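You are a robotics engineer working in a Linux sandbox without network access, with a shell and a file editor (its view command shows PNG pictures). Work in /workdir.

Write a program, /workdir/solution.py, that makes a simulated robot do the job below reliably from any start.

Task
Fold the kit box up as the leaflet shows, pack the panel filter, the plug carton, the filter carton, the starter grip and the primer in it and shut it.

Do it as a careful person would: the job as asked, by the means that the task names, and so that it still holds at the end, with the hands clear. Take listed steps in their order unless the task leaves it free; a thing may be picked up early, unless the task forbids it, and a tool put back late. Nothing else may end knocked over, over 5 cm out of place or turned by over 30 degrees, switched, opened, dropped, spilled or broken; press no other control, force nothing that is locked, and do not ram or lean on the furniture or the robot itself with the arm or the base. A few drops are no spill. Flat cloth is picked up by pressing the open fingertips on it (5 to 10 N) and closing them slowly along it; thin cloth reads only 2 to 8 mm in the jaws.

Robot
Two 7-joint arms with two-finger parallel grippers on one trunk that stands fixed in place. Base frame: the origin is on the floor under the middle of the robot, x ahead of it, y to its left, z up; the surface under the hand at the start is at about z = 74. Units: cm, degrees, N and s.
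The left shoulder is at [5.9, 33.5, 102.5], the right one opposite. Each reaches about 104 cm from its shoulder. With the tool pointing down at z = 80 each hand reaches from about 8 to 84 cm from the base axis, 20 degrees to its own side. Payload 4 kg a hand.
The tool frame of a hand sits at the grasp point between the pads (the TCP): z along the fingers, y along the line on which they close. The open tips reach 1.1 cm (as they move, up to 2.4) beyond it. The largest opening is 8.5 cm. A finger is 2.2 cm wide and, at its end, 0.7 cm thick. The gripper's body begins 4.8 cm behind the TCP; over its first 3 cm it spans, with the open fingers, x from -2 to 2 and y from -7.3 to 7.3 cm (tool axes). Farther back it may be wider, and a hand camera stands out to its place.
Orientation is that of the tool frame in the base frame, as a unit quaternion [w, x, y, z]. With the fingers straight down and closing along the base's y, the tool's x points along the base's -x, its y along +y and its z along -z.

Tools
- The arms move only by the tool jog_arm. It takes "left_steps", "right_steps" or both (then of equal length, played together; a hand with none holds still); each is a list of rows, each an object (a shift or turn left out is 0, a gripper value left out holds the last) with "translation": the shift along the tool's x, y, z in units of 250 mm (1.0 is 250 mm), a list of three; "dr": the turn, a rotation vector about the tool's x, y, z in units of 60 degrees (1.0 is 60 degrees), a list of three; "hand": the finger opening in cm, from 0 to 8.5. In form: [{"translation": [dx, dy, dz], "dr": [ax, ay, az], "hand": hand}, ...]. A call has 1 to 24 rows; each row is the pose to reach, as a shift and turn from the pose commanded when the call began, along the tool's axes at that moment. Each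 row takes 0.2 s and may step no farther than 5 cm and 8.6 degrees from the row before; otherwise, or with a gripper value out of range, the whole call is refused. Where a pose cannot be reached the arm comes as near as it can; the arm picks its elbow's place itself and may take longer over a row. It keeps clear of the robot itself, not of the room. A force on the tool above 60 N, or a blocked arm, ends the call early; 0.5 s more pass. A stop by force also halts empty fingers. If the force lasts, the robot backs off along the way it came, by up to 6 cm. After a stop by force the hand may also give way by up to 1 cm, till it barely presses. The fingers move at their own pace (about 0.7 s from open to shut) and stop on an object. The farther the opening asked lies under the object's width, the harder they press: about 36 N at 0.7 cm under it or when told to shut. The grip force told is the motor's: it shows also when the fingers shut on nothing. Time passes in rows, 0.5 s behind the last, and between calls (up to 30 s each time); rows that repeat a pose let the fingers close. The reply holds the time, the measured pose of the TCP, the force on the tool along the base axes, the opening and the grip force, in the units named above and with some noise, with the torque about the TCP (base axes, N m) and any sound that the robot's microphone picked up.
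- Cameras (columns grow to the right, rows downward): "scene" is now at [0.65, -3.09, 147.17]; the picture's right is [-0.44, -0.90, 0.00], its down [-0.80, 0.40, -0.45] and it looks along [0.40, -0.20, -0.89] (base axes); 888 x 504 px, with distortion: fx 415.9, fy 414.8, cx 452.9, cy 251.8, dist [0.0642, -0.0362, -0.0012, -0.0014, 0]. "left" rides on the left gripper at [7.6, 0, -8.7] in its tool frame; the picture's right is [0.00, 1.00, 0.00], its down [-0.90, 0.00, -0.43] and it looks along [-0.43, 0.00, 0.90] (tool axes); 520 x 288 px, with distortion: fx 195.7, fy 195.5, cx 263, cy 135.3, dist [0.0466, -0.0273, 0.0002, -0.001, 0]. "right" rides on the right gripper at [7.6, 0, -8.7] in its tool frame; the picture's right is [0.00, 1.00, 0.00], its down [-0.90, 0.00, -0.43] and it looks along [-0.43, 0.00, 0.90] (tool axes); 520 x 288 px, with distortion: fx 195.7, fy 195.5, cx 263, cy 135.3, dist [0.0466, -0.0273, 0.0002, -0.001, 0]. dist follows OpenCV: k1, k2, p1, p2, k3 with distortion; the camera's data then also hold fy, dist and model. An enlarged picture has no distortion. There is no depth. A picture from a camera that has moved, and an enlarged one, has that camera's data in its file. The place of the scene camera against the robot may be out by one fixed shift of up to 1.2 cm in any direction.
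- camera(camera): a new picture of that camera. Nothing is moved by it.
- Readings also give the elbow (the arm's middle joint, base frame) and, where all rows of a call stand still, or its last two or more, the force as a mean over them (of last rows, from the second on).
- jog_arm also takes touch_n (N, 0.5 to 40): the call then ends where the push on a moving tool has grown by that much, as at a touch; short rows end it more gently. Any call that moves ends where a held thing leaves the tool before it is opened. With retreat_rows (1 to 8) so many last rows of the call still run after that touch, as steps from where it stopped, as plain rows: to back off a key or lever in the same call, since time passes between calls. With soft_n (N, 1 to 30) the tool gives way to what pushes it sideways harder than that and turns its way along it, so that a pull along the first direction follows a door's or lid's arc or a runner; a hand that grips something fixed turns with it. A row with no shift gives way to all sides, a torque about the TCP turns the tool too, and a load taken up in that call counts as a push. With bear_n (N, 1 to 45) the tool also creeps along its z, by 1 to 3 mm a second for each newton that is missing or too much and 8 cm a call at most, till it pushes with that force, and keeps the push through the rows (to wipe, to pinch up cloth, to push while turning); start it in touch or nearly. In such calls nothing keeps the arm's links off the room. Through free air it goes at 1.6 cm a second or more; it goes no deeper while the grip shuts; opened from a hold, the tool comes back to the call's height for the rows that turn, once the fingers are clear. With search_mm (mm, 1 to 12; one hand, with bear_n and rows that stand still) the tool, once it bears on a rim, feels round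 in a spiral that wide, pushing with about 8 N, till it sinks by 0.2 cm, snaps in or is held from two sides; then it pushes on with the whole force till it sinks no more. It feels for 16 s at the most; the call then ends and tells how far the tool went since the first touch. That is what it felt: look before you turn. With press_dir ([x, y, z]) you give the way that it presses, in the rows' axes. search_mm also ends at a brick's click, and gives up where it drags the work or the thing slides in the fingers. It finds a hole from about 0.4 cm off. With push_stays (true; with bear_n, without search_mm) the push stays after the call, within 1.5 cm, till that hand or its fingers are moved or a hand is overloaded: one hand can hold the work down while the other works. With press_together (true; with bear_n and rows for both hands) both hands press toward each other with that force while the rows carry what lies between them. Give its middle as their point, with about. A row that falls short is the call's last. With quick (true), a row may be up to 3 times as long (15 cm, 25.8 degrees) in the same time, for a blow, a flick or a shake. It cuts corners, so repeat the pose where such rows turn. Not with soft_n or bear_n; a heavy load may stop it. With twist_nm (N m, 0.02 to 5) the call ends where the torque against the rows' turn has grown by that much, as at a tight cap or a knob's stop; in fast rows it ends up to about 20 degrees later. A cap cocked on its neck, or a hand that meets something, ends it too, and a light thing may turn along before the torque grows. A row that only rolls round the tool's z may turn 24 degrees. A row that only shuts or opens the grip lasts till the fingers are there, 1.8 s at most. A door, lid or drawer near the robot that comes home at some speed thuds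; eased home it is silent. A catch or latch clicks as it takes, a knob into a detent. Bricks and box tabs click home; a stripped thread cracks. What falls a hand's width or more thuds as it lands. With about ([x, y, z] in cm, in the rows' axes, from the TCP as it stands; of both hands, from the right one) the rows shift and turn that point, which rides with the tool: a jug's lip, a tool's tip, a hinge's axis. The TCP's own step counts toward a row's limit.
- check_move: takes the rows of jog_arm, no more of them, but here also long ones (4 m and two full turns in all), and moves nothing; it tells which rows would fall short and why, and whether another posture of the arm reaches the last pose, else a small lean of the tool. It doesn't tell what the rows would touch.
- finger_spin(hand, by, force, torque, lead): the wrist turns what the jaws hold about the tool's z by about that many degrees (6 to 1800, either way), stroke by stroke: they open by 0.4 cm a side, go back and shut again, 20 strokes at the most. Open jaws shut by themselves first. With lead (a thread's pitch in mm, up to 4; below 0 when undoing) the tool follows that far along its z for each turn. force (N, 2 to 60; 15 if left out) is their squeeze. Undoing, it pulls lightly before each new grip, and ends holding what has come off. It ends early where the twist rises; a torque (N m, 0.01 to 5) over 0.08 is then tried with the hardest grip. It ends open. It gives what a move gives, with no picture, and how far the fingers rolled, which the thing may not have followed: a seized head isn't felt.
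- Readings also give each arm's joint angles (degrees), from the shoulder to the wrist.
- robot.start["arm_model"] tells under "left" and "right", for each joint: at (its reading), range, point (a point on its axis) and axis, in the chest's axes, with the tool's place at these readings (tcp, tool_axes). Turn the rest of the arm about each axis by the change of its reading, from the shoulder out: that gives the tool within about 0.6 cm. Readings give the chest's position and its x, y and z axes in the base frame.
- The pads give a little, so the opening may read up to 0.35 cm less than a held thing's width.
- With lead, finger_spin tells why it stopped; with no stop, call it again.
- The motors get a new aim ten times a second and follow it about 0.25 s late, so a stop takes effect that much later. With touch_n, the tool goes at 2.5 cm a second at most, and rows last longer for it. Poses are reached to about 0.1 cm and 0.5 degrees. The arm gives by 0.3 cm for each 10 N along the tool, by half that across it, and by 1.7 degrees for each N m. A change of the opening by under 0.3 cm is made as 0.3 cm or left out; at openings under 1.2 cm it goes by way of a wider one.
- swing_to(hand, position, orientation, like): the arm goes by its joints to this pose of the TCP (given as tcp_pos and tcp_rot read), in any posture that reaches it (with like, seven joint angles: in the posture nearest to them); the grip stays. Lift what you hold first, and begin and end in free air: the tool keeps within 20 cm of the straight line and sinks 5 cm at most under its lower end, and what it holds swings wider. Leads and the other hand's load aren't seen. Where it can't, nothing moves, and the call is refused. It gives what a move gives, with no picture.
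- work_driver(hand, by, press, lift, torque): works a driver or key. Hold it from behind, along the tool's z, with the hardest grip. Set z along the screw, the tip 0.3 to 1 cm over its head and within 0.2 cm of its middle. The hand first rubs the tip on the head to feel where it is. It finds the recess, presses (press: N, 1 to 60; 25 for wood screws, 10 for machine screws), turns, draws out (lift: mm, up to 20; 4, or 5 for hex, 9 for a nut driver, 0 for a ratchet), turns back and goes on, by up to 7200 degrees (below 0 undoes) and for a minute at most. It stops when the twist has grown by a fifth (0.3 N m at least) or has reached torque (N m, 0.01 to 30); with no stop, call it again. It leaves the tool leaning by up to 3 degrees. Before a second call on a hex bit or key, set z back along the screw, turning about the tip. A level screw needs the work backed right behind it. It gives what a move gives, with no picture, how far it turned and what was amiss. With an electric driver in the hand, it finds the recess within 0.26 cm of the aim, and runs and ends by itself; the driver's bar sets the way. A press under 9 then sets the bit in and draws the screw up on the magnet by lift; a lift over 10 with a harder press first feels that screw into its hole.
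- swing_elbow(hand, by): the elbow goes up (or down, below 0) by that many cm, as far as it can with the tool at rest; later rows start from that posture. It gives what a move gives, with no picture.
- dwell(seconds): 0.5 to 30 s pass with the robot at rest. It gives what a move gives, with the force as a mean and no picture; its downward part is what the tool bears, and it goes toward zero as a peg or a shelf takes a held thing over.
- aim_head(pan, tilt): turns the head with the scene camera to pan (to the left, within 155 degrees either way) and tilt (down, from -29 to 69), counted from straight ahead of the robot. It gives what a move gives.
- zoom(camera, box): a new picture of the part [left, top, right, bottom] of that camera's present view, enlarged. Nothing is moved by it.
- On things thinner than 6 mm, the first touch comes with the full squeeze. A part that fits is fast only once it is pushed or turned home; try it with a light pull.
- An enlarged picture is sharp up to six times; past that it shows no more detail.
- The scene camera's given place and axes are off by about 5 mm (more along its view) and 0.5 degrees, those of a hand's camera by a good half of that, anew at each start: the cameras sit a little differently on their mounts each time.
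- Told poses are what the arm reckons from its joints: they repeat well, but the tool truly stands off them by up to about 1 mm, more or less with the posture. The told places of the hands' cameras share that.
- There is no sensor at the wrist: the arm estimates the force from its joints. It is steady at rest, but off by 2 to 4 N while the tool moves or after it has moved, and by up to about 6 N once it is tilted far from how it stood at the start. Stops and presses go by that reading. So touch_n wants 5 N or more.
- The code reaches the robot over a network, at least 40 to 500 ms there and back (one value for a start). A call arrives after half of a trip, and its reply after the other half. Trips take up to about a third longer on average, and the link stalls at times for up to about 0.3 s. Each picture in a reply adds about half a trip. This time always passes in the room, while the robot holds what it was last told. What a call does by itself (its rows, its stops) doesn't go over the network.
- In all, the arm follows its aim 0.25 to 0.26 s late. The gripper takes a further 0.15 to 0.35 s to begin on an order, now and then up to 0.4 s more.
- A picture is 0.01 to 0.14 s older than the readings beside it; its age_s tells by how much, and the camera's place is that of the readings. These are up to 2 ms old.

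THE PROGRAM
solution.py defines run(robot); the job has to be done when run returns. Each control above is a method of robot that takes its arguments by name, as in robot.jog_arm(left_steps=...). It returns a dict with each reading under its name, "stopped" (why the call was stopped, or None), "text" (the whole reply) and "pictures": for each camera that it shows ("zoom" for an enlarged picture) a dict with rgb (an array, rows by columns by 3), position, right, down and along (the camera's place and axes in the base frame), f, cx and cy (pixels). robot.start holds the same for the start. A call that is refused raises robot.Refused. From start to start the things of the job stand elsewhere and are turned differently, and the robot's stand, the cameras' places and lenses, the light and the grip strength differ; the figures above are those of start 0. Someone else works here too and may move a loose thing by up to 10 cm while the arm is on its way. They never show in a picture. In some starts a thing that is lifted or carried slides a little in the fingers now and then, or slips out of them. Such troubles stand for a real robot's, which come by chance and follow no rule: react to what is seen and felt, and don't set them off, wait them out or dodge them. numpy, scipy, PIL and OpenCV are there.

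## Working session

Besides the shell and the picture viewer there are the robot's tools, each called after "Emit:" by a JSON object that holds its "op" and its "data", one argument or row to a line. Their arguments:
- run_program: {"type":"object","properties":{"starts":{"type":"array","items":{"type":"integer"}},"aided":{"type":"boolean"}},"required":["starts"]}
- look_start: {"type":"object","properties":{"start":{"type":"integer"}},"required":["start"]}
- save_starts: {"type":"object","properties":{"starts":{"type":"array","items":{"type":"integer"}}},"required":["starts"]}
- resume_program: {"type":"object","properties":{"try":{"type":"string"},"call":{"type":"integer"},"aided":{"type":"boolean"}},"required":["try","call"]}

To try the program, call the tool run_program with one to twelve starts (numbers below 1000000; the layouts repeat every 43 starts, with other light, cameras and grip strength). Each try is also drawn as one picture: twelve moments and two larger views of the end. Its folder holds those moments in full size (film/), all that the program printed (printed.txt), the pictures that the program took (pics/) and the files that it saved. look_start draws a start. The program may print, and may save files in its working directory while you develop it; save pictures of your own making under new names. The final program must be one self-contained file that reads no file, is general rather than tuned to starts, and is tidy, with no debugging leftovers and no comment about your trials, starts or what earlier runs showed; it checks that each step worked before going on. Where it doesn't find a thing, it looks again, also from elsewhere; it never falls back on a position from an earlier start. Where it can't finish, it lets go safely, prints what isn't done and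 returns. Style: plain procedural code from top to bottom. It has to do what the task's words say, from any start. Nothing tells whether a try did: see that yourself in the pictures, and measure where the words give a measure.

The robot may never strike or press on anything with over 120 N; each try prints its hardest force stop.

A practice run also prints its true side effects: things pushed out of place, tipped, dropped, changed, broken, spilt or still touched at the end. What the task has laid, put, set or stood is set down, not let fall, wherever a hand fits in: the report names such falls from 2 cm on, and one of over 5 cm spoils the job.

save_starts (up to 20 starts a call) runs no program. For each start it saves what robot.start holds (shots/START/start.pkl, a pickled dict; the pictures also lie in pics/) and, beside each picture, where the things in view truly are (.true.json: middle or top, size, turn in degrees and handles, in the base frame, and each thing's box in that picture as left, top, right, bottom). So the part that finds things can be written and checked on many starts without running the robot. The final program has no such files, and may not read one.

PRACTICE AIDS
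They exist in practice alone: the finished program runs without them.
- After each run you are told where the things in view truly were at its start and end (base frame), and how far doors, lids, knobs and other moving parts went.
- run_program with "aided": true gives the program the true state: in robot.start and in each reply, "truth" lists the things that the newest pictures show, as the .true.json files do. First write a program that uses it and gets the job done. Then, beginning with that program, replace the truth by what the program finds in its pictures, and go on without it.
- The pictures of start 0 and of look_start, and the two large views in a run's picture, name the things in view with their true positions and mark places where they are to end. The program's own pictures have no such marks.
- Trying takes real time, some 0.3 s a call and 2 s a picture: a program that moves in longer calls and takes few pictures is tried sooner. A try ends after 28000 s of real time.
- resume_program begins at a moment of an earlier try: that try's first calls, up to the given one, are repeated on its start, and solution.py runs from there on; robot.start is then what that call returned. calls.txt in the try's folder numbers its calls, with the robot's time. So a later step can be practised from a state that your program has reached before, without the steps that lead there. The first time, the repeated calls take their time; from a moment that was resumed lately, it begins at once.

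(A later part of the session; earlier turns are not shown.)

```bash
cd /workdir; wc dev/f*.py; cat dev/f1_head.py dev/f2_vis.py
```

```text
  180  1081  7485 dev/f1_head.py
  265  1579 13094 dev/f2_vis.py
  135   892  7036 dev/f3_parts.py
  166   961  7442 dev/f4_move.py
  228  1340 10688 dev/f5_pack.py
  515  3056 23907 dev/f6_job.py
 1489  8909 69652 total
"""Fold the kit box, pack the five parts in it and shut it.

Lengths are in cm, angles in degrees and forces in N. The box frame has its origin on the table
under the middle of the box's floor, X to the right, Y towards the lid and Z up.
"""
from functools import partial

import cv2
import numpy as np
from scipy.ndimage import map_coordinates, maximum_filter1d
from scipy.optimize import least_squares
from scipy.spatial import cKDTree
from scipy.spatial.distance import cdist
from scipy.spatial.transform import Rotation

TABLE = 74.0
CARD = 0.3
SIDE = {'left': -1, 'right': 1}
OTHER = {'left': 'right', 'right': 'left'}


def mirrored(half):
    return half + [(-x, y) for x, y in half[::-1]]


# Panel: (parent, a point on its crease, the crease's direction, its outline in the flat blank).
PANELS = {
    'floor': (None, (0, 0), (1, 0), mirrored([(9.65, -7.17), (9.65, 7.15)])),
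    'front wall': ('floor', (0, -7.17), (-1, 0), mirrored([(9.75, -7.17), (9.75, -12.09)])),
    'wall top': ('front wall', (0, -12.09), (-1, 0), mirrored([(9.35, -12.09), (9.35, -12.73)])),
    'inner wall': ('wall top', (0, -12.73), (-1, 0), mirrored(
        [(3.5, -17.45), (3.7, -17.8), (6.8, -17.8), (7.0, -17.45), (9.05, -17.45), (9.35, -12.73)])),
    'back wall': ('floor', (0, 7.15), (1, 0), mirrored([(9.62, 7.15), (9.62, 12.05)])),
    'lid': ('back wall', (0, 12.05), (1, 0), mirrored([(9.18, 12.05), (9.18, 25.31)])),
    'flap': ('lid', (0, 25.31), (1, 0), mirrored([(8.65, 25.31), (7.55, 29.45)])),
}
RIGHT_PANELS = {
    'side': ('floor', (9.65, 0), (0, -1), [(9.65, -6.82), (14.55, -6.82), (14.55, 6.82), (9.65, 6.82)]),
    'front ear': ('side', (0, -6.82), (-1, 0),
                  [(9.95, -6.82), (14.35, -6.82), (14.35, -10.75), (13.35, -12.75), (9.95, -12.75)]),
    'back ear': ('side', (0, 6.82), (1, 0),
                 [(9.95, 6.82), (14.35, 6.82), (14.35, 10.45), (13.35, 12.45), (9.95, 12.45)]),
    'wing': ('lid', (9.18, 0), (0, -1), [(9.18, 12.65), (10.2, 12.8), (11.3, 13.7), (12.4, 15.2),
                                         (13.3, 17.1), (13.3, 23.1), (9.18, 24.7)]),
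}
PANELS.update({
    f'{hand} {name}': (f'{hand} side' if parent == 'side' else parent, (s * px, py), (ax, s * ay),
                       [(s * x, y) for x, y in outline])
    for hand, s in SIDE.items()
    for name, (parent, (px, py), (ax, ay), outline) in RIGHT_PANELS.items()})

# Part: its length, width and height as it lies.
PARTS = {'plug carton': (8.0, 2.2, 2.2), 'starter grip': (6.8, 3.2, 1.8), 'panel filter': (7.0, 4.8, 2.0),
         'filter carton': (6.2, 3.0, 2.2), 'primer': (2.8, 2.8, 2.2)}

# Part: where it goes in the box (X, Y, direction of its length), in the order of packing.
SLOTS = {'plug carton': (-3.9, 3.6, 0), 'starter grip': (4.4, 3.15, 0), 'panel filter': (-4.6, -1.6, 90),
         'filter carton': (5.3, -2.0, 90), 'primer': (0.8, -1.7, 0)}

# What each stage of the work needs round the box; all but 'front' also count mirrored.
#   spots:  rectangles (X, X, Y, Y) on the table that the fingers need free
#   wrists: wrist positions that both arms (max) or one of them (min) must reach
#   balls:  room (X, Y, Z, radius) that the hands take up, to be kept off the leaflet
#   front:  (Y, least distance from the table's edge, least distance ahead of the robot)
STAGES = {
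    'walls': {'spots': [(14, 16.5, -1.2, 1.2), (0, 1.2, -19.4, -17)], 'wrists': [((7, 11, 34.5), max)],
              'balls': [(17, 9, 14, 12), (24, 0, 30, 13)], 'front': (-17.8, 0, 29.7)},
    'lid': {'spots': [(13, 15.3, 18.8, 21.2), (0, 2.7, 29, 31.4), (0, 12, -10, 7)],
            'wrists': [((14.5, 20, 38), max), ((1.5, 30.5, 38), min)],
            'balls': [(13, 22, 12, 12), (20, 20, 30, 8), (24, -6, 26, 12)], 'front': (-7.3, -2, 33)},
    'shutting': {'spots': [(0, 12, -10, 7), (0, 11, 7, 25)], 'wrists': [((14, 26.5, 47), min)],
                 'balls': [(8, 26, 28, 12), (24, -8, 24, 13)], 'front': (-7.3, 4, 36)},
}

# What is known so far: the robot's last readings, the commanded poses, the cameras' mount errors,
# the table's colour in each camera, the box's pose and folds, and the places of the other things.
known = {}


# ---------------------------------------------------------------- geometry

def unit(v):
    v = np.asarray(v, float)
    return v / np.linalg.norm(v, axis=-1, keepdims=True)


def between(start, goal, t):
    return np.asarray(start) + t * (np.asarray(goal) - start)


def cos(a):
    return np.cos(np.radians(a))


def sin(a):
    return np.sin(np.radians(a))


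def rot(axis, angle):
    return Rotation.from_rotvec(unit(axis) * angle, degrees=True).as_matrix()


def frame(position, axes=np.eye(3)):
    pose = np.eye(4)
    pose[:3, :3], pose[:3, 3] = axes, position
    return pose


def raised(pose, by):
    return frame(pose[:3, 3] + [0, 0, by], pose[:3, :3])


def carry(pose, points):
    return np.asarray(points, float) @ pose[:3, :3].T + pose[:3, 3]


def on_table(place):
    """The frame of a place (x, y, yaw) on the table."""
    return frame([place[0], place[1], TABLE], rot([0, 0, 1], place[2]))


def crease(name, angle):
    _, point, direction, _ = PANELS[name]
    point, turn = np.array([*point, CARD / 2]), rot([*direction, 0], angle)
    return frame(point - turn @ point, turn)


def panel_frames(place, folds):
    """Where each panel of the flat blank goes; with 'tipped' the tray is raised instead of the lid."""
    frames = {None: on_table(place)}
    if folds.get('tipped'):
        frames[None] = frames[None] @ crease('back wall', -folds['back wall'])
    for name, (parent, *_) in PANELS.items():
        frames[name] = frames[parent] @ crease(name, folds[name]) if folds.get(name) else frames[parent]
    return frames


def around(outline, step):
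    """Points along a closed outline, and the outline's direction at each."""
    corners = np.array(outline, float)
    points, directions = [], []
    for a, b in zip(corners, np.roll(corners, -1, 0)):
        count = max(1, round(np.linalg.norm(b - a) / step))
        points += [a + (b - a) * (i + 0.5) / count for i in range(count)]
        directions += [unit(b - a)] * count
    return np.array(points), np.array(directions)


def at_height(points, z):
    return np.column_stack([points, np.full(len(points), z)])


RIMS = {name: around(panel[3], 0.6) for name, panel in PANELS.items()}


def balls_along(a, b, radius):
    centres = np.linspace(a, b, 2 + int(2 * np.linalg.norm(np.subtract(a, b)) / radius))
    return at_height(centres, radius)


def reach(width):
    """How far the fingertips stand beyond the TCP at this opening."""
    return np.sqrt(5.715 ** 2 - (width / 2 - 0.5) ** 2) - 3.315


def finger_balls(width):
    """Balls (x, y, z, radius; tool frame) that stand for the fingers and their links."""
    h, end = width / 2, reach(width)
    chains = [((h + 0.65, end - 0.6), (h + 0.65, end - 4.2), 0.5, 0.65),
              ((h + 0.8, end - 4.5), (h + 2.5, end - 5.2), 1.1, 0.7), ((h + 2.3, end - 5.3), (4.9, -6.8), 0.5, 1.2)]
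    return np.vstack([balls_along((p * x, q * a[0], a[1]), (p * x, q * b[0], b[1]), radius)
                      for a, b, x, radius in chains for p in (-1, 1) for q in (-1, 1)])


HAND_BALLS = np.vstack([balls_along((0, -2, -7), (0, 2, -7), 2.3), balls_along((0, 0, -11.5), (0, 0, -31), 4.6),
                        balls_along((7.8, 0, -10.2), (5, 0, -13), 2.5), balls_along((5, -2.5, -16), (5, 2.5, -16), 2.7)])


def shoulder(hand):
    return np.array([5.9, -33.5 * SIDE[hand], 102.5])


# ---------------------------------------------------------------- pictures

def placed(picture, error):
    """The picture with its camera's place corrected by a mount error (shift and turn, own axes)."""
    axes = unit([picture['right'], picture['down'], picture['along']]).T
    return {**picture, 'eye': picture['position'] + axes @ error[:3],
            'axes': axes @ Rotation.from_rotvec(error[3:6], degrees=True).as_matrix()}


def prepared(picture, camera):
    """Add the camera's corrected place, what the arms hide, and the colours against the table's."""
    picture = {**placed(picture, known['mounts'][camera]), 'camera': camera}
    picture['hidden'] = hidden_by_arms(picture)
    logs = np.log(cv2.GaussianBlur(picture['rgb'].astype(np.float32), (0, 0), 0.7) + 4)
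    if camera not in known['greys']:
        bench = at_height(around([(35, -45), (85, -45), (85, 45), (35, 45)], 2)[0], TABLE)
        seen = logs[(painted(picture, [bench]) > 0) & ~picture['hidden']]
        warmth = seen[:, 0] - seen[:, 2]
        known['greys'][camera] = np.median(seen[warmth < np.percentile(warmth, 15) + 0.2], 0)
    logs = logs - known['greys'][camera]
    picture['warmth'] = logs[..., 0] - logs[..., 2]
    picture['green'] = logs[..., 1] - (logs[..., 0] + logs[..., 2]) / 2
    picture['light'] = logs.mean(-1)
    picture['card'] = np.clip((picture['warmth'] - 0.08) / 0.24, 0, 1) * (picture['warmth'] < 0.8)
    return picture


def project(picture, points):
    local = (np.asarray(points, float) - picture['eye']) @ picture['axes']
    depth = np.maximum(local[..., 2], 0.5)
    x, y = local[..., 0] / depth, local[..., 1] / depth
    if picture.get('dist') is not None:
        k1, k2, p1, p2, k3 = picture['dist']
        r2 = np.minimum(x * x + y * y, 2.6)
        gain = 1 + k1 * r2 + k2 * r2 ** 2 + k3 * r2 ** 3
        x, y = (x * gain + 2 * p1 * x * y + p2 * (r2 + 2 * x * x),
                y * gain + 2 * p2 * x * y + p1 * (r2 + 2 * y * y))
    return np.stack([picture['cx'] + picture['f'] * x, picture['cy'] + picture.get('fy', picture['f']) * y], -1)


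def sample(layer, pixels, outside=0.0):
    return map_coordinates(np.asarray(layer, np.float32), [pixels[..., 1], pixels[..., 0]], order=1, cval=outside)


def painted(picture, polygons):
    """A mask of these polygons in space as the picture would show them."""
    mask = np.zeros(picture['rgb'].shape[:2], np.uint8)
    for polygon in polygons:
        cv2.fillPoly(mask, [np.round(np.clip(project(picture, polygon), -4e3, 4e3) * 8).astype(np.int32)], 1, shift=3)
    return mask


def hidden_by_arms(picture):
    """A mask of the arms, each taken as a chain of balls."""
    mask = np.zeros(picture['rgb'].shape[:2], np.uint8)
    for hand in SIDE:
        tool, elbow = measured(hand), known['reading'][hand + '_elbow']
        balls = finger_balls(opening(hand))
        if picture['camera'] != hand:
            arm = np.vstack([balls_along(carry(tool, [0, 0, -31]), elbow, 7), balls_along(elbow, shoulder(hand), 7)])
            balls = np.vstack([balls, HAND_BALLS, np.column_stack([carry(np.linalg.inv(tool), arm[:, :3]), arm[:, 3]])])
        centres = carry(tool, balls[:, :3])
        depths = (centres - picture['eye']) @ picture['axes'][:, 2]
        for pixel, depth, radius in zip(project(picture, centres), depths, balls[:, 3] * 1.1 + 0.3):
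            if depth > radius:
                cv2.circle(mask, tuple(int(v) for v in pixel), int(radius * picture['f'] / depth), 1, -1)
    return mask > 0


def look(camera):
    reply = note(known['robot'].camera(camera=camera))
    known['views'][camera] = {key: value for key, value in reply['pictures'][camera].items() if key != 'rgb'}
    return prepared(reply['pictures'][camera], camera)


def look_closer(points):
    """An enlarged picture from the scene camera that holds these points."""
    view = known['views']['scene']
    pixels = project(placed(view, known['mounts']['scene']), points)
    middle = (pixels.max(0) + pixels.min(0)) / 2
    half = max(np.ptp(pixels[:, 0]) / 1.76, np.ptp(pixels[:, 1])) / 2 * np.array([1.76, 1])
    low, high = np.maximum(middle - half, 0), np.minimum(middle + half, known['scene size'])
    reply = note(known['robot'].zoom(camera='scene', box=[int(v) for v in (*low, *high)]))
    return prepared(reply['pictures']['zoom'], 'scene')


def top_view(picture, layer, xs, ys, z):
    """A layer of the picture laid out on the level plane z; rows run along x, columns along y."""
    grid = np.stack(np.broadcast_arrays(xs[:, None], ys[None, :], z), -1)
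    return sample(layer, project(picture, grid))


# ---------------------------------------------------------------- finding the box

def box_faces(place, folds):
    frames = panel_frames(place, folds)
    faces = []
    for name, panel in PANELS.items():
        low, high = (carry(frames[name], at_height(panel[3], z)) for z in (0, CARD))
        faces += [low, high] + [[low[i - 1], low[i], high[i], high[i - 1]] for i in range(len(low))]
    return faces


def card_votes(picture):
    return np.where(picture['hidden'], 0, 2 * picture['card'] - 1).astype(np.float32)


def search_box(picture, folds, yaws):
    """The place at which the box's shadow figure covers the most card and the least else."""
    step, half = 0.4, 90
    xs, ys = np.arange(-6, 116, step), np.arange(-76, 76, step)
    votes = top_view(picture, card_votes(picture), xs, ys, TABLE)
    around_here = known.get('box', (50, 0))
    best = (-np.inf, None)
    for yaw in yaws:
        figure = np.zeros((2 * half + 1, 2 * half + 1), np.uint8)
        for face in box_faces([*around_here[:2], yaw], folds):
            rays = np.array(face) - picture['eye']
            spots = picture['eye'] + rays * (TABLE - picture['eye'][2]) / rays[:, 2:]
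            cv2.fillPoly(figure, [np.round((spots[:, :2] - around_here[:2]) / step + half)[:, ::-1].astype(np.int32)], 1)
        fringe = cv2.dilate(figure, np.ones((9, 9), np.uint8))
        scores = cv2.matchTemplate(votes, 2 * figure.astype(np.float32) - fringe, cv2.TM_CCORR)
        i, j = np.unravel_index(scores.argmax(), scores.shape)
        if scores[i, j] > best[0]:
            best = (scores[i, j], np.array([xs[i + half], ys[j + half], yaw]))
    return best[1]


def edge_marks(picture, place, folds, span):
    """Pair the box's outer edges with the card's edges in the picture, up to span cm away.

    Gives the panels, the points on them, the pixels found, the edges' normals, and the share of
    the edges in view that was found.
    """
    frames = panel_frames(place, folds)
    figure = cv2.morphologyEx(painted(picture, box_faces(place, folds)), cv2.MORPH_CLOSE, np.ones((3, 3)))
    names, points, pixels, normals = [], [], [], []
    for name, (rim, directions) in RIMS.items():
        low, high = (project(picture, carry(frames[name], at_height(rim, z))) for z in (0, CARD))
        ahead = project(picture, carry(frames[name], at_height(rim + 0.1 * directions, 0))) - low
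        for turn in (1, -1):
            normal = turn * unit(ahead[:, ::-1] * [1, -1] + 1e-9)
            upper = ((high - low) * normal).sum(1) > 0
            names += [name] * len(rim)
            points.append(at_height(rim, upper * CARD))
            pixels.append(np.where(upper[:, None], high, low))
            normals.append(normal)
    names, points, pixels, normals = np.array(names), np.vstack(points), np.vstack(pixels), np.vstack(normals)
    scale = picture['f'] / np.linalg.norm(frames[None][:3, 3] - picture['eye'])
    steps = np.arange(-round(2 * span * scale) - 6, round(2 * span * scale) + 7) / 2
    lines = pixels[:, None] + steps[:, None] * normals[:, None]
    model = sample(figure, lines)
    outer = (model[:, steps >= 1.5].max(1) < 0.5) & (model[:, steps <= -1.5].min(1) > 0.5)
    outer &= sample(picture['hidden'], lines, 1).max(1) == 0
    card = sample(picture['card'], lines)
    offsets = (card.sum(1) - len(steps) / 2) / 2
    mismatch = np.abs(card - (steps < offsets[:, None])).sum(1) / 2
    found = outer & (card[:, :3].min(1) > 0.7) & (card[:, -3:].max(1) < 0.3) & (mismatch < 1.5 + 0.1 * span * scale)
    pixels = pixels + offsets[:, None] * normals
    return names[found], points[found], pixels[found], normals[found], found.sum() / max(outer.sum(), 1)


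def edge_errors(picture, place, folds, marks):
    names, points, pixels, normals, _ = marks
    frames = panel_frames(place, folds)
    spots = np.zeros_like(points)
    for name in set(names):
        spots[names == name] = carry(frames[name], points[names == name])
    return ((project(picture, spots) - pixels) * normals).sum(1)


def calibrate(pictures, place):
    """Fit the flat blank's place and the three cameras' mount errors to all these pictures at once."""
    cameras = list(known['mounts'])
    doubts = np.array([[0.8 if camera == 'scene' else 0.3] * 3 + [0.5 if camera == 'scene' else 0.3] * 3 + [1]
                       for camera in cameras])

    def corrected(values):
        errors = dict(zip(cameras, values[3:].reshape(doubts.shape)))
        return [(placed(p, errors[p['camera']]), errors[p['camera']][6]) for p in pictures]

    def misfit(values):
        return np.concatenate([edge_errors(p, values[:3], {}, m) + blur for (p, blur), m in zip(corrected(values), marks)]
                              + [values[3:] / doubts.ravel()])

    values = np.r_[place, np.zeros(doubts.size)]
    for span in (4, 3, 2, 1, 0.5, 0.4):
        marks = [edge_marks(p, values[:3], {}, span) for p, _ in corrected(values)]
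        values = least_squares(misfit, values, loss='soft_l1').x
    if min(m[4] for m in marks) < 0.7 or np.median(np.abs(misfit(values))) > 0.6:
        raise RuntimeError('the pictures of the blank do not agree')
    known['box'] = values[:3]
    known['mounts'] = dict(zip(cameras, values[3:].reshape(doubts.shape)[:, :6]))


def fit_box(picture, place, folds):
    """Refine the box's place; the folds that are not flat may give a little. Also tells how well it fits."""
    loose = [name for name, angle in folds.items() if angle]
    start = values = np.r_[place, [folds[name] for name in loose]]
    doubts = np.r_[1, 1, 4, np.full(len(loose), 1.5)]

    def bent(values):
        return {**folds, **dict(zip(loose, values[3:]))}

    def misfit(values):
        return np.append(edge_errors(picture, values[:3], bent(values), marks), (values - start) / doubts)

    for span in (1.5, 0.8, 0.4):
        marks = edge_marks(picture, values[:3], bent(values), span)
        values = least_squares(misfit, values, loss='soft_l1', x_scale=doubts, max_nfev=8).x
    return values[:3], marks[4] * min(1, len(marks[0]) / 40)


def fold_scores(picture, name, choices):
    """How well each choice of folds explains the card's outline and a panel's dark cut edges."""
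    middle = carry(panel_frames(known['box'], known['folds'])[name], [*np.mean(PANELS[name][3], 0), 0])
    scale = picture['f'] / np.linalg.norm(middle - picture['eye'])
    size = 2 * round(0.35 * scale) + 1
    cuts = cv2.morphologyEx(picture['light'].astype(np.float32), cv2.MORPH_BLACKHAT, np.ones((size, size)))
    cuts = cv2.GaussianBlur(np.minimum(cuts, 0.5) * ~picture['hidden'] * (picture['card'] > 0.5), (0, 0), 0.1 * scale)
    votes = card_votes(picture)
    scores = []
    for choice in choices:
        folds = {**known['folds'], **choice}
        rim = carry(panel_frames(known['box'], folds)[name], at_height(RIMS[name][0], CARD / 2))
        scores.append((votes * painted(picture, box_faces(known['box'], folds))).sum() / scale ** 2
                      + 2 * sample(cuts, project(picture, rim)).sum())
    return np.array(scores)


def fit_folds(pictures, name, choices):
    known['folds'].update(choices[sum(fold_scores(picture, name, choices) for picture in pictures).argmax()])
    return known['folds'][name]


def fold_angle(pictures, name, low, high):
    """How far a panel stands in these pictures; it is also remembered."""
    return fit_folds(pictures, name, [{name: angle} for angle in range(low, high + 1, 2)])


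def box_points(margin=0.0):
    """Points all over the box, and as far round it as the margin."""
    frames = panel_frames(known['box'], known['folds'])
    points = np.vstack([carry(frames[name], at_height(between(rim.mean(0), rim[::skip], size), CARD / 2))
                        for name, (rim, _) in RIMS.items() for size, skip in ((1, 1), (0.66, 3), (0.33, 6))])
    shifts = {(dx, dy, 0) for dx in (-margin, margin) for dy in (-margin, margin)}
    return np.vstack([points + shift for shift in shifts])


def locate_box():
    """Measure where the box is now. Gives the picture."""
    picture = look_closer(box_points(4))
    place, fit = fit_box(picture, known['box'], known['folds'])
    if fit < 0.5:
        known['box'] = search_box(look('scene'), known['folds'], known['box'][2] + np.arange(-45, 46, 3))
        picture = look_closer(box_points(4))
        place, fit = fit_box(picture, known['box'], known['folds'])
    if fit < 0.4:
        raise RuntimeError('the box is not seen as it should be')
    known['box'] = place
    return picture
```

```bash
cd /workdir; cat dev/f3_parts.py dev/f4_move.py dev/f5_pack.py
```

```text
# ---------------------------------------------------------------- finding the parts and the leaflet

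def in_box(place):
    """A place on the table, told in the box frame."""
    return np.append(carry(np.linalg.inv(on_table(known['box'])), [*place[:2], TABLE])[:2], place[2] - known['box'][2])


def floor_under(place):
    """How far above the table a thing rests at this place."""
    x, y, _ = in_box(place)
    return CARD if abs(x) < 9.5 and abs(y) < 7 else 0.0


def ray_hits(picture, pixels, z):
    """Where the rays through these pixels meet the level plane z."""
    lens = np.array([[picture['f'], 0, picture['cx']], [0, picture.get('fy', picture['f']), picture['cy']], [0, 0, 1]])
    dist = np.array(picture['dist'] if picture.get('dist') is not None else np.zeros(5), float)
    flat = cv2.undistortPoints(np.asarray(pixels, float).reshape(-1, 1, 2), lens, dist)[:, 0]
    rays = at_height(flat, 1) @ picture['axes'].T
    return picture['eye'] + rays * (z - picture['eye'][2]) / np.minimum(rays[:, 2:], -0.05)


def block(x0, x1, y0, y1, z0, z1, bevel=0.0):
    corners = np.array([(x, y, z) for x in (x0, x1) for y in (y0, y1) for z in (z0, z1)])
    inward = bevel * np.sign(corners.mean(0) - corners)
    return np.vstack([corners + inward * keep for keep in 1 - np.eye(3)])


def part_pieces(name):
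    """The coloured shape of a part, as convex pieces about the middle of its foot."""
    length, width, height = PARTS[name]
    if name == 'primer':
        return [np.array([(r * cos(a), r * sin(a), z) for a in range(0, 360, 20)
                          for r, z in ((1.15, 0.3), (1.15, 1.05), (1.0, 1.6), (0.6, 2.02), (0, 2.15))])]
    if name == 'starter grip':
        return [block(-3.4, 3.4, -0.2, 1.6, 0, height, 0.3), block(-0.75, 0.75, -1.6, 0, 0.1, height - 0.1, 0.3)]
    return [block(-length / 2, length / 2, -width / 2, width / 2, 0, height)]


def part_masks(picture, name):
    """Where the picture has a part's colour, judged more and less strictly."""
    warmth, green, light = picture['warmth'], picture['green'], picture['light']
    red = (warmth > 0.5) & (green < -0.27 * warmth) & (green < -0.2)
    if name == 'primer':
        return [red]
    if name == 'plug carton':
        return [(warmth < -least) & (green < 0.2) for least in (0.4, 0.22)]
    if name == 'filter carton':
        return [(green > least) & (warmth < 0.3) for least in (0.3, 0.17)]
    if name == 'starter grip':
        return [(light < most) & (np.abs(warmth) < 0.22) & (np.abs(green) < 0.15) for most in (-0.2, -0.42, -0.65, 0.2)]
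    near_red = cv2.dilate(cv2.morphologyEx(red.astype(np.uint8), cv2.MORPH_OPEN, np.ones((3, 3))), np.ones((7, 7))) > 0
    return [(warmth > least) & (green < -0.03) & ~near_red for least in (0.62, 0.45, 0.3)]


def fit_part(picture, name, contour, z):
    """The place that gives a part this outline in the picture, and how well the two overlap."""
    pieces = part_pieces(name)
    corners = np.vstack(pieces)
    directions = np.array([(cos(a), sin(a)) for a in range(0, 360, 10)]).T
    extents = (contour @ directions).max(0)

    def seen(points, place):
        return project(picture, carry(on_table(place), points) + [0, 0, z])

    def errors(values):
        return np.append((seen(corners, values) @ directions).max(0) + values[3] - extents, values[3])

    spots = ray_hits(picture, contour, TABLE + z + PARTS[name][2] / 2)[:, :2]
    fits = [least_squares(errors, [*spots.mean(0), yaw, 0], x_scale=[1, 1, 10, 1], max_nfev=15)
            for yaw in range(0, {'primer': 1, 'starter grip': 360}.get(name, 180), 45)]
    place = min(fits, key=lambda fit: fit.cost).x[:3]
    blob, model = np.zeros((2, *picture['light'].shape), np.uint8)
    cv2.fillPoly(blob, [contour if name == 'starter grip' else cv2.convexHull(contour)], 1)
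    for piece in pieces:
        cv2.fillPoly(model, [cv2.convexHull(np.round(seen(piece, place)).astype(np.int32))], 1)
    return place, (blob & model).sum() / (blob | model).sum()


def outlines(picture, name):
    """The outlines of the patches that have a part's colour and are in full view."""
    blind = cv2.dilate(picture['hidden'].astype(np.uint8), np.ones((3, 3)), borderValue=1)
    for mask in part_masks(picture, name):
        mask = (mask & ~picture['hidden']).astype(np.uint8)
        if name in ('starter grip', 'primer'):
            mask = cv2.morphologyEx(mask, cv2.MORPH_OPEN, np.ones((3, 3)))
        mask = cv2.morphologyEx(mask, cv2.MORPH_CLOSE, np.ones((5, 5)))
        for contour in cv2.findContours(mask, cv2.RETR_LIST, cv2.CHAIN_APPROX_NONE)[0]:
            if len(contour) >= 16 and blind[contour[:, 0, 1], contour[:, 0, 0]].mean() < 0.05:
                yield contour[:, 0]


def find_part(picture, name):
    """The place (x, y, yaw) of a part that lies in full view on the table or in the box, or None."""
    length, width, height = PARTS[name]
    best = (None, 0.72)
    for contour in outlines(picture, name):
        spots = ray_hits(picture, contour, TABLE + height / 2)[:, :2]
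        area = cv2.contourArea(cv2.convexHull(spots.astype(np.float32)))
        x, y = spots.mean(0)
        if 0.3 < area / (length * width) < 3.5 and 15 < x < 100 and abs(y) < 70:
            best = max(best, fit_part(picture, name, contour, floor_under([x, y, 0])), key=lambda fit: fit[1])
    return best[0]


def find_leaflet(picture):
    """Points on the standing leaflet, raised from the line on which its white face meets the table."""
    xs, ys = np.arange(30, 110, 0.5), np.arange(-65, 65, 0.5)
    white = (picture['light'] > 0.25) & (np.abs(picture['warmth']) < 0.25) & ~picture['hidden']
    mask = (top_view(picture, white, xs, ys, TABLE) > 0.5).astype(np.uint8)
    mask = cv2.morphologyEx(cv2.morphologyEx(mask, cv2.MORPH_CLOSE, np.ones((3, 3))), cv2.MORPH_OPEN, np.ones((3, 3)))
    points = [np.array([[200.0, 0, TABLE]])]
    for contour in cv2.findContours(mask, cv2.RETR_EXTERNAL, cv2.CHAIN_APPROX_NONE)[0]:
        hull = cv2.approxPolyDP(cv2.convexHull(contour), 2, True)[:, 0]
        if cv2.contourArea(hull) < 600:
            continue
        corners = np.column_stack([xs[hull[:, 1]], ys[hull[:, 0]]])
        for a, b in zip(corners, np.roll(corners, -1, 0)):
            inward = unit((b - a)[::-1] * [1, -1])
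            inward *= np.sign(inward @ (corners.mean(0) - a))
            if inward[0] > 0.7 and np.linalg.norm(b - a) > 10:
                points += [at_height(np.linspace(a, b, 25) + depth * inward, TABLE + min(29, 4.3 * depth, 2.3 * (20 - depth)))
                           for depth in np.r_[0:7:0.4, 7:20:0.8]]
    return np.vstack(points)


def find_table_edge(picture):
    """How far ahead the table begins: the farthest step up in brightness in front of the work."""
    xs = np.arange(15, 42, 0.25)
    table = np.where(picture['card'] > 0.3, 0, picture['light'])
    light = np.median(top_view(picture, table, xs, np.arange(-35.0, 35), TABLE), 1)
    steps = np.flatnonzero(light[3:] - light[:-3] > 0.25)
    return xs[steps.max() + 1] if len(steps) else xs[0]


# ---------------------------------------------------------------- moving the hands

def note(reply):
    if 'left_tcp_pos' in reply:
        known['reading'] = reply
        known['clicks'] += sum(line.count('click') for line in reply['text'].splitlines() if line.startswith('heard'))
    return reply


def measured(hand):
    w, x, y, z = known['reading'][hand + '_tcp_rot']
    return frame(known['reading'][hand + '_tcp_pos'], Rotation.from_quat([x, y, z, w]).as_matrix())


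def opening(hand):
    return float(np.clip(known['reading'][hand + '_grip_width'], 0, 8.5))


def squeeze(hand):
    return known['reading'][hand + '_finger_force']


def force(hand):
    """The force on a hand, along the box's axes."""
    return on_table(known['box'])[:3, :3].T @ known['reading'][hand + '_contact_force']


def fingertip(hand):
    """Where the middle between a hand's fingertips is, in the box frame."""
    return carry(np.linalg.inv(on_table(known['box'])) @ measured(hand), [0, 0, reach(opening(hand))])


def lean(right=0.0, back=0.0, camera=(0, 1, 0)):
    """Tool axes that point down and by these angles towards +X and +Y, with the camera on the given side."""
    z = unit([sin(right) / cos(right), sin(back) / cos(back), -1])
    x = unit(camera - z * (z @ camera))
    return np.column_stack([x, np.cross(z, x), z])


def tip(point, axes, width=0.0, place=None):
    """The TCP's pose that puts the fingertips at a point of the box frame (or of another place's frame)."""
    return on_table(known['box'] if place is None else place) @ frame(point - axes[:, 2] * reach(width), axes)


def rows_between(starts, goals, step, turn):
    """Poses from the starts to the goals, equally many for each hand and none too far from the last."""
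    shifts = {hand: goals[hand][:3, 3] - starts[hand][:3, 3] for hand in goals}
    turns = {hand: Rotation.from_matrix(starts[hand][:3, :3].T @ goals[hand][:3, :3]).as_rotvec() for hand in goals}
    count = max(int(np.ceil(max(np.linalg.norm(shifts[hand]) / step, np.degrees(np.linalg.norm(turns[hand])) / turn,
                                0.5) - 1e-6)) for hand in goals)
    return [{hand: frame(starts[hand][:3, 3] + shifts[hand] * t,
                         starts[hand][:3, :3] @ Rotation.from_rotvec(turns[hand] * t).as_matrix()) for hand in goals}
            for t in np.arange(1, count + 1) / count]


def jog_row(start, pose, width):
    change = np.linalg.inv(start) @ pose
    row = {'translation': (change[:3, 3] / 25).tolist(),
           'dr': (Rotation.from_matrix(change[:3, :3]).as_rotvec(degrees=True) / 60).tolist()}
    return row if width is None else {**row, 'hand': float(width)}


def move_both(paths, step=3.0, turn=8.0, hold=0, **options):
    """Move hands along their paths: lists of poses or of (pose, opening). Tells whether a touch ended it."""
    aims = known['aims']
    rows, last = [], dict(aims)
    for i in range(max(len(path) for path in paths.values())):
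        stops = {hand: path[min(i, len(path) - 1)] for hand, path in paths.items()}
        stops = {hand: stop if isinstance(stop, tuple) else (stop, None) for hand, stop in stops.items()}
        goals = {hand: stop[0] for hand, stop in stops.items()}
        rows += [{hand: (row[hand], stops[hand][1]) for hand in row} for row in rows_between(last, goals, step, turn)]
        last = goals
    rows += rows[-1:] * hold
    for first in range(0, len(rows), 24):
        batch = rows[first:first + 24]
        steps = {hand + '_steps': [jog_row(aims[hand], *row[hand]) for row in batch] for hand in paths}
        reply = note(known['robot'].jog_arm(**steps, **options))
        aims.update({hand: batch[-1][hand][0] for hand in paths})
        if reply['stopped'] or 'out of reach' in reply['text']:
            aims.update({hand: measured(hand) for hand in SIDE})
            if 'left the tool' in reply['text'] or (reply['stopped'] and 'touch_n' in options):
                return True
            raise RuntimeError(reply['stopped'] or 'a pose is out of reach')
    return False


def move(hand, path, **options):
    return move_both({hand: path}, **options)


def grip(hand, width, hold=1):
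    move(hand, [(known['aims'][hand], width)], hold=hold)


def heading(hand, axes):
    """The camera's side in the base frame: 0 towards the robot, 90 inward, 180 away, 270 outward."""
    x = axes[:, 0] - axes[2, 0] / (axes[2, 2] - 1) * (axes[:, 2] - [0, 0, 1])
    return (SIDE[hand] * (180 - np.degrees(np.arctan2(x[1], x[0]))) + 35) % 360 - 35


def headed(hand, angle, z=(0, 0, -1)):
    """Tool axes along z with the camera at this heading."""
    z = unit(z)
    x = np.array([-cos(angle), SIDE[hand] * sin(angle), 0])
    x = x - (x @ z) / (1 - z[2]) * (z - [0, 0, 1])
    return np.column_stack([x, np.cross(z, x), z])


def headroom(pose, things):
    """How far a hand in this pose has to rise to pass over these points."""
    balls = np.vstack([finger_balls(0), finger_balls(8.5), HAND_BALLS])
    centres, radii = carry(pose, balls[:, :3]), balls[:, 3:] + 1.5
    below = cdist(centres[:, :2], things[:, :2]) < radii
    return np.max(below * (things[:, 2] + radii - centres[:, 2:]), initial=0)


def flight(hand, goal, height=9):
    """A path up to at least this height above the table, across and over the box, and down to the goal.

    The hand turns the way that does not wind the wrist up, at the end that is farther from the leaflet.
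    """
    start = known['aims'][hand]
    ends = np.array([[*pose[:2, 3], max(pose[2, 3], TABLE + height)] for pose in (start, goal)])
    first, last = (heading(hand, pose[:3, :3]) for pose in (start, goal))
    room = cKDTree(known['leaflet']).query(ends)[0]
    turning = [0, 1] if room.min() > 18 else [0.5, 1] if room[0] < room[1] else [0, 0.5]
    count = max(2, int(np.linalg.norm(ends[1] - ends[0]) / 4) + 1, int(abs(last - first) / 7.5) + 1)
    path = []
    for t in np.arange(count + 1) / count:
        u = np.interp(t, turning, [0, 1])
        path.append(frame(between(*ends, t), headed(hand, between(first, last, u), between(start[:3, 2], goal[:3, 2], u))))
    things = box_points()[::2] if 'box' in known else np.zeros((0, 3))
    rises = maximum_filter1d([headroom(pose, things) for pose in path], 3)
    return [raised(pose, rise) for pose, rise in zip(path, rises)] + [goal]


def travel(hand, goal, width=None, height=9, hold=0):
    path = flight(hand, goal, height)
    move(hand, path[:1] + [(pose, width) for pose in path[1:]], step=4.5, hold=hold)


def beside_box(hand):
    axes = headed(hand, np.clip(heading(hand, known['aims'][hand][:3, :3]), 90, 250))
    return frame(carry(on_table(known['box']), [SIDE[hand] * 24, -6, 18]), axes)


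def beside_table(hand):
    axes = headed(hand, np.clip(heading(hand, known['aims'][hand][:3, :3]), 0, 180))
    return frame([33, -48 * SIDE[hand], TABLE + 26], axes)


def park(*hands, where=beside_box):
    """Lift these hands off the work and take them out of the way and out of the picture."""
    move_both({hand: flight(hand, where(hand), 11) for hand in hands}, step=4.5)
    for hand in hands:
        known['holding'].pop(hand, None)


def lower(hand, goal):
    """Go down the last stretch to a pose that should be free; stop and rise again if it is not."""
    start = known['aims'][hand]
    if move(hand, [goal], step=0.5, hold=1, touch_n=9):
        move(hand, [start])
        raise RuntimeError('something is in the way of the %s hand' % hand)


# ---------------------------------------------------------------- handling the parts

def look_for_parts(names):
    """Find these parts with the scene camera, turning the head and then asking the hands' cameras if need be."""
    park(*SIDE, where=beside_table)
    missing = list(names)
    for pan in (0, 30, -30):
        if pan:
            note(known['robot'].aim_head(pan=pan, tilt=60))
        picture = look('scene')
        for name in list(missing):
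            place = find_part(picture, name)
            if place is not None:
                known['parts'][name] = place
                missing.remove(name)
        if not missing:
            break
    if pan:
        note(known['robot'].aim_head(pan=0, tilt=55))
        look('scene')
    for hand, x, y in ((hand, x, y) for hand in SIDE for x, y in ((known['box'][0], known['box'][1] - 7 * SIDE[hand]),
                                                                   (52, -22 * SIDE[hand]))):
        if missing:
            travel(hand, frame([x, y, TABLE + 22], headed(hand, 270)), 8.5, height=22)
            missing = [name for name in missing if name not in spot_parts(hand, missing)]
            park(hand, where=beside_table)
    if missing:
        raise RuntimeError('not found: ' + ', '.join(missing))


def spot_parts(hand, names):
    """Note the places of those of the parts that this hand's camera shows whole. Gives their names."""
    picture = look(hand)
    seen = []
    for name in names:
        place = find_part(picture, name)
        if place is not None:
            known['parts'][name] = place
            seen.append(name)
    return seen


def part_points(name, place=None):
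    """Points on the top and on the sides of a part."""
    place = known['parts'][name] if place is None else place
    length, width, height = PARTS[name]
    outline = around(mirrored([(length / 2, -width / 2), (length / 2, width / 2)]), 0.4)[0]
    if name == 'primer':
        outline = 1.3 * unit(outline)
    points = np.vstack([at_height(outline * size, z) for size, z in ((1, 1), (1, height), (0.5, height))])
    return carry(on_table(place), points + [0, 0, floor_under(place)])


def obstacles(but):
    return cKDTree(np.vstack([box_points(), known['leaflet']]
                             + [part_points(name) for name in known['parts'] if name != but]))


def clearance(things, pose, width):
    balls = np.vstack([finger_balls(width), HAND_BALLS])
    return (things.query(carry(pose, balls[:, :3]), distance_upper_bound=8)[0] - balls[:, 3]).min()


def strain(hand, pose):
    """By how much a pose lies outside what the arm reaches with ease."""
    wrist = carry(pose, [0, 0, -31])
    distance = np.linalg.norm(wrist - shoulder(hand))
    across = SIDE[hand] * wrist[1] - max(0.0, wrist[0] - 26)
    return max(0.0, distance - 71.5, 25 - distance, across / 2)


def plan_grasp(name, lengthwise=False):
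    """The best way to take a part from above: (hand, pose, its width there, opening), or None if it is hemmed in."""
    place = known['parts'][name]
    things = obstacles(name)
    turns = range(0, 360, 30 if name == 'primer' else 90 if lengthwise else 180)
    shifts = (0,) if name in ('primer', 'starter grip') else (0, 1, -1, 2, -2)
    choices = []
    for turn, shift, pitch, slack in ((t, s, p, k) for t in turns for s in shifts for p in (0, 15, -15) for k in (1.8, 0.8)):
        width = 2.3 if name == 'primer' else PARTS[name][turn % 180 == 0]
        height = floor_under(place) + (0.55 if name == 'primer' else 0.7) + 1.1 * abs(sin(pitch))
        axes = rot([0, 0, 1], turn) @ lean(pitch, 0, (1, 0, 0))
        pose = tip([shift * (turn % 180 == 0), 0, height], axes, width, place)
        wide = min(8.5, width + slack)
        room = min(clearance(things, raised(pose, up), wide) for up in (0, 3, 7))
        for hand in SIDE:
            side = heading(hand, pose[:3, :3])
            if room > -0.05 and 0 < side < 290:
                cost = (3 * max(0, 0.6 - room) + 0.4 * abs(shift) + abs(pitch) / 12 + (slack < 1) + 0.2 * width
                        + max(0, abs(side - 135) - 90) / 50 + 0.02 * SIDE[hand] * place[1]
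                        + 2 * max(strain(hand, pose), strain(hand, raised(pose, 8))))
                choices.append((cost, hand, pose, width, wide))
    return min(choices, key=lambda choice: choice[0])[1:] if choices else None


def in_hand(hand, name, held):
    """Whether the hand's camera shows the part between the fingers."""
    picture = look(hand)
    shape = np.vstack([carry(measured(hand) @ held, piece) for piece in part_pieces(name)])
    mask = np.zeros(picture['light'].shape, np.uint8)
    cv2.fillPoly(mask, [cv2.convexHull(np.round(project(picture, shape)).astype(np.int32))], 1)
    return part_masks(picture, name)[0][mask > 0].mean() > 0.12 and squeeze(hand) > 2


def pick(name, lengthwise=False):
    """Take a part and lift it a little. Gives the hand and the part's frame in the tool's."""
    hovering = None
    for _ in range(5):
        plan = plan_grasp(name, lengthwise)
        if plan is None:
            if lengthwise:
                raise RuntimeError('there is no room for the fingers round the ' + name)
            others = [other for other in known['parts'] if other != name]
            gaps = [cKDTree(part_points(other)).query(part_points(name))[0].min() for other in others]
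            nearest = others[int(np.argmin(gaps))]
            set_aside(nearest if min(gaps) < 2.5 and nearest not in known['packed'] else name)
            hovering = None
            continue
        hand, pose, width, wide = plan
        above = raised(pose, 8)
        if hovering == hand and np.linalg.norm(known['aims'][hand][:3, 3] - above[:3, 3]) < 2.5:
            break
        if hovering == OTHER[hand] or np.linalg.norm(known['aims'][OTHER[hand]][:2, 3] - pose[:2, 3]) < 30:
            park(OTHER[hand], where=beside_table)
        travel(hand, above, 8.5, hold=1)
        hovering = hand
        if name not in spot_parts(hand, [other for other in PARTS if other not in known['packed']]):
            look_for_parts([name])
            hovering = None
    else:
        raise RuntimeError('the %s does not stay where it is seen' % name)
    travel(hand, above, wide, hold=2)
    move(hand, [raised(pose, 2.6)])
    lower(hand, pose)
    grip(hand, width - 0.25, hold=2)
    if squeeze(hand) < 5:
        grip(hand, width - 0.55, hold=2)
    place = known['parts'].pop(name)
    yaw = np.degrees(np.arctan2(pose[1, 0], pose[0, 0]))
    held = np.linalg.inv(pose) @ raised(on_table([*place[:2], yaw if name == 'primer' else place[2]]), floor_under(place))
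    known['carried'] = (hand, name, held)
    move(hand, [raised(pose, 2.9)], step=1, hold=1)
    if not in_hand(hand, name, held):
        raise RuntimeError('the %s is not in the hand' % name)
    return hand, held


def carry_to(hand, name, held, pose):
    """Carry a part to above this pose: low over the table, round the raised lid and just over the walls."""
    box = on_table(known['box'])
    start = known['aims'][hand]
    x, y, _ = carry(np.linalg.inv(box), start[:3, 3])
    side = np.sign(x) * max(abs(x), 20)
    path = [frame(carry(box, [side, back, 0]), start[:3, :3]) for back in (y, 5)] if y > 8 and floor_under(pose[:3, 3]) else []
    known['aims'][hand] = path[-1] if path else start
    path = [start] + path + flight(hand, pose, 0)[:-1]
    known['aims'][hand] = start
    over = -(start[:3, :3] @ held[:3, 3])[2]
    for i, stop in enumerate(path):
        outside = np.maximum(np.abs(in_box(stop[:3, 3])[:2]) - [9.8, 7.3], 0)
        walls = 6.1 if known['folds'].get('left side') else 2.9
        path[i] = frame([*stop[:2, 3], TABLE + over + np.interp(np.linalg.norm(outside), [7, 11], [walls, 2.9])], stop[:3, :3])
    if move(hand, path, hold=1) or squeeze(hand) < 2:
        raise RuntimeError('the %s slipped out of the hand' % name)


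def put(hand, name, held, place):
    """Set the held part down at a place (or half a turn round) and take the hand up off it."""
    poses = [raised(on_table(place + [0, 0, turn]), floor_under(place)) @ np.linalg.inv(held) for turn in (0, 180)]
    things = obstacles(name)
    pose = min(poses, key=lambda pose: abs(heading(hand, pose[:3, :3]) - 150) / 100 + strain(hand, pose)
               - 3 * min(0.2, clearance(things, pose, opening(hand) + 0.5)))
    carry_to(hand, name, held, pose)
    move(hand, [raised(pose, 3)], step=1.5, hold=1)
    move(hand, [raised(pose, -0.1)], step=0.4, hold=1, touch_n=7)
    short = measured(hand)[2, 3] - pose[2, 3]
    if short > 1.4:
        raise RuntimeError('the %s rests on something' % name)
    grip(hand, min(8.5, opening(hand) + 0.7), hold=2)
    known['carried'] = None
    known['parts'][name] = place
    move(hand, [raised(pose, 3), raised(pose, 7), (raised(pose, 11), 8.5)], step=1.5, hold=3)


def free_place(name, near, taken):
    """The nearest place on the bare table that leaves room round a part."""
    things = cKDTree(np.vstack([taken, box_points()[:, :2], known['leaflet'][:, :2]]
                               + [part_points(other)[:, :2] for other in known['parts'] if other != name]))
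    places = np.array([(x, y) for x in np.arange(max(known['edge'] + 8, 34), 66, 2) for y in np.arange(-44, 45, 2)])
    costs = np.linalg.norm(places - near[:2], axis=1) + 10 * np.maximum(0, 9 - things.query(places)[0])
    costs += [100 * (floor_under([*place, 0]) > 0) for place in places]
    return np.append(places[costs.argmin()], near[2])


def set_aside(name, taken=np.zeros((0, 2))):
    place = free_place(name, known['parts'][name], taken)
    hand, held = pick(name, lengthwise=True)
    put(hand, name, held, place)
    spot_parts(hand, [name])
    park(hand, where=beside_table)


def slot_of(name):
    x, y, direction = SLOTS[name]
    return np.append(carry(on_table(known['box']), [x, y, 0])[:2], known['box'][2] + direction)


def well_packed(name):
    """Whether a part lies near its slot and clear of where the wings and the flap go in."""
    x, y, _ = carry(np.linalg.inv(on_table(known['box'])), part_points(name)).T
    near = np.linalg.norm(known['parts'][name][:2] - slot_of(name)[:2]) < 1.2
    return near and np.abs(x).max() < 8.4 and -5.5 < y.min() and y.max() < 5.7


def pack(name):
    if name not in known['parts']:
        look_for_parts([name])
    hand, held = pick(name)
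    locate_box()
    put(hand, name, held, slot_of(name))
    if name not in spot_parts(hand, [name]):
        del known['parts'][name]
    park(hand)
    if name not in known['parts'] or not well_packed(name):
        raise RuntimeError('the %s does not lie in its place' % name)
    known['packed'].append(name)
```

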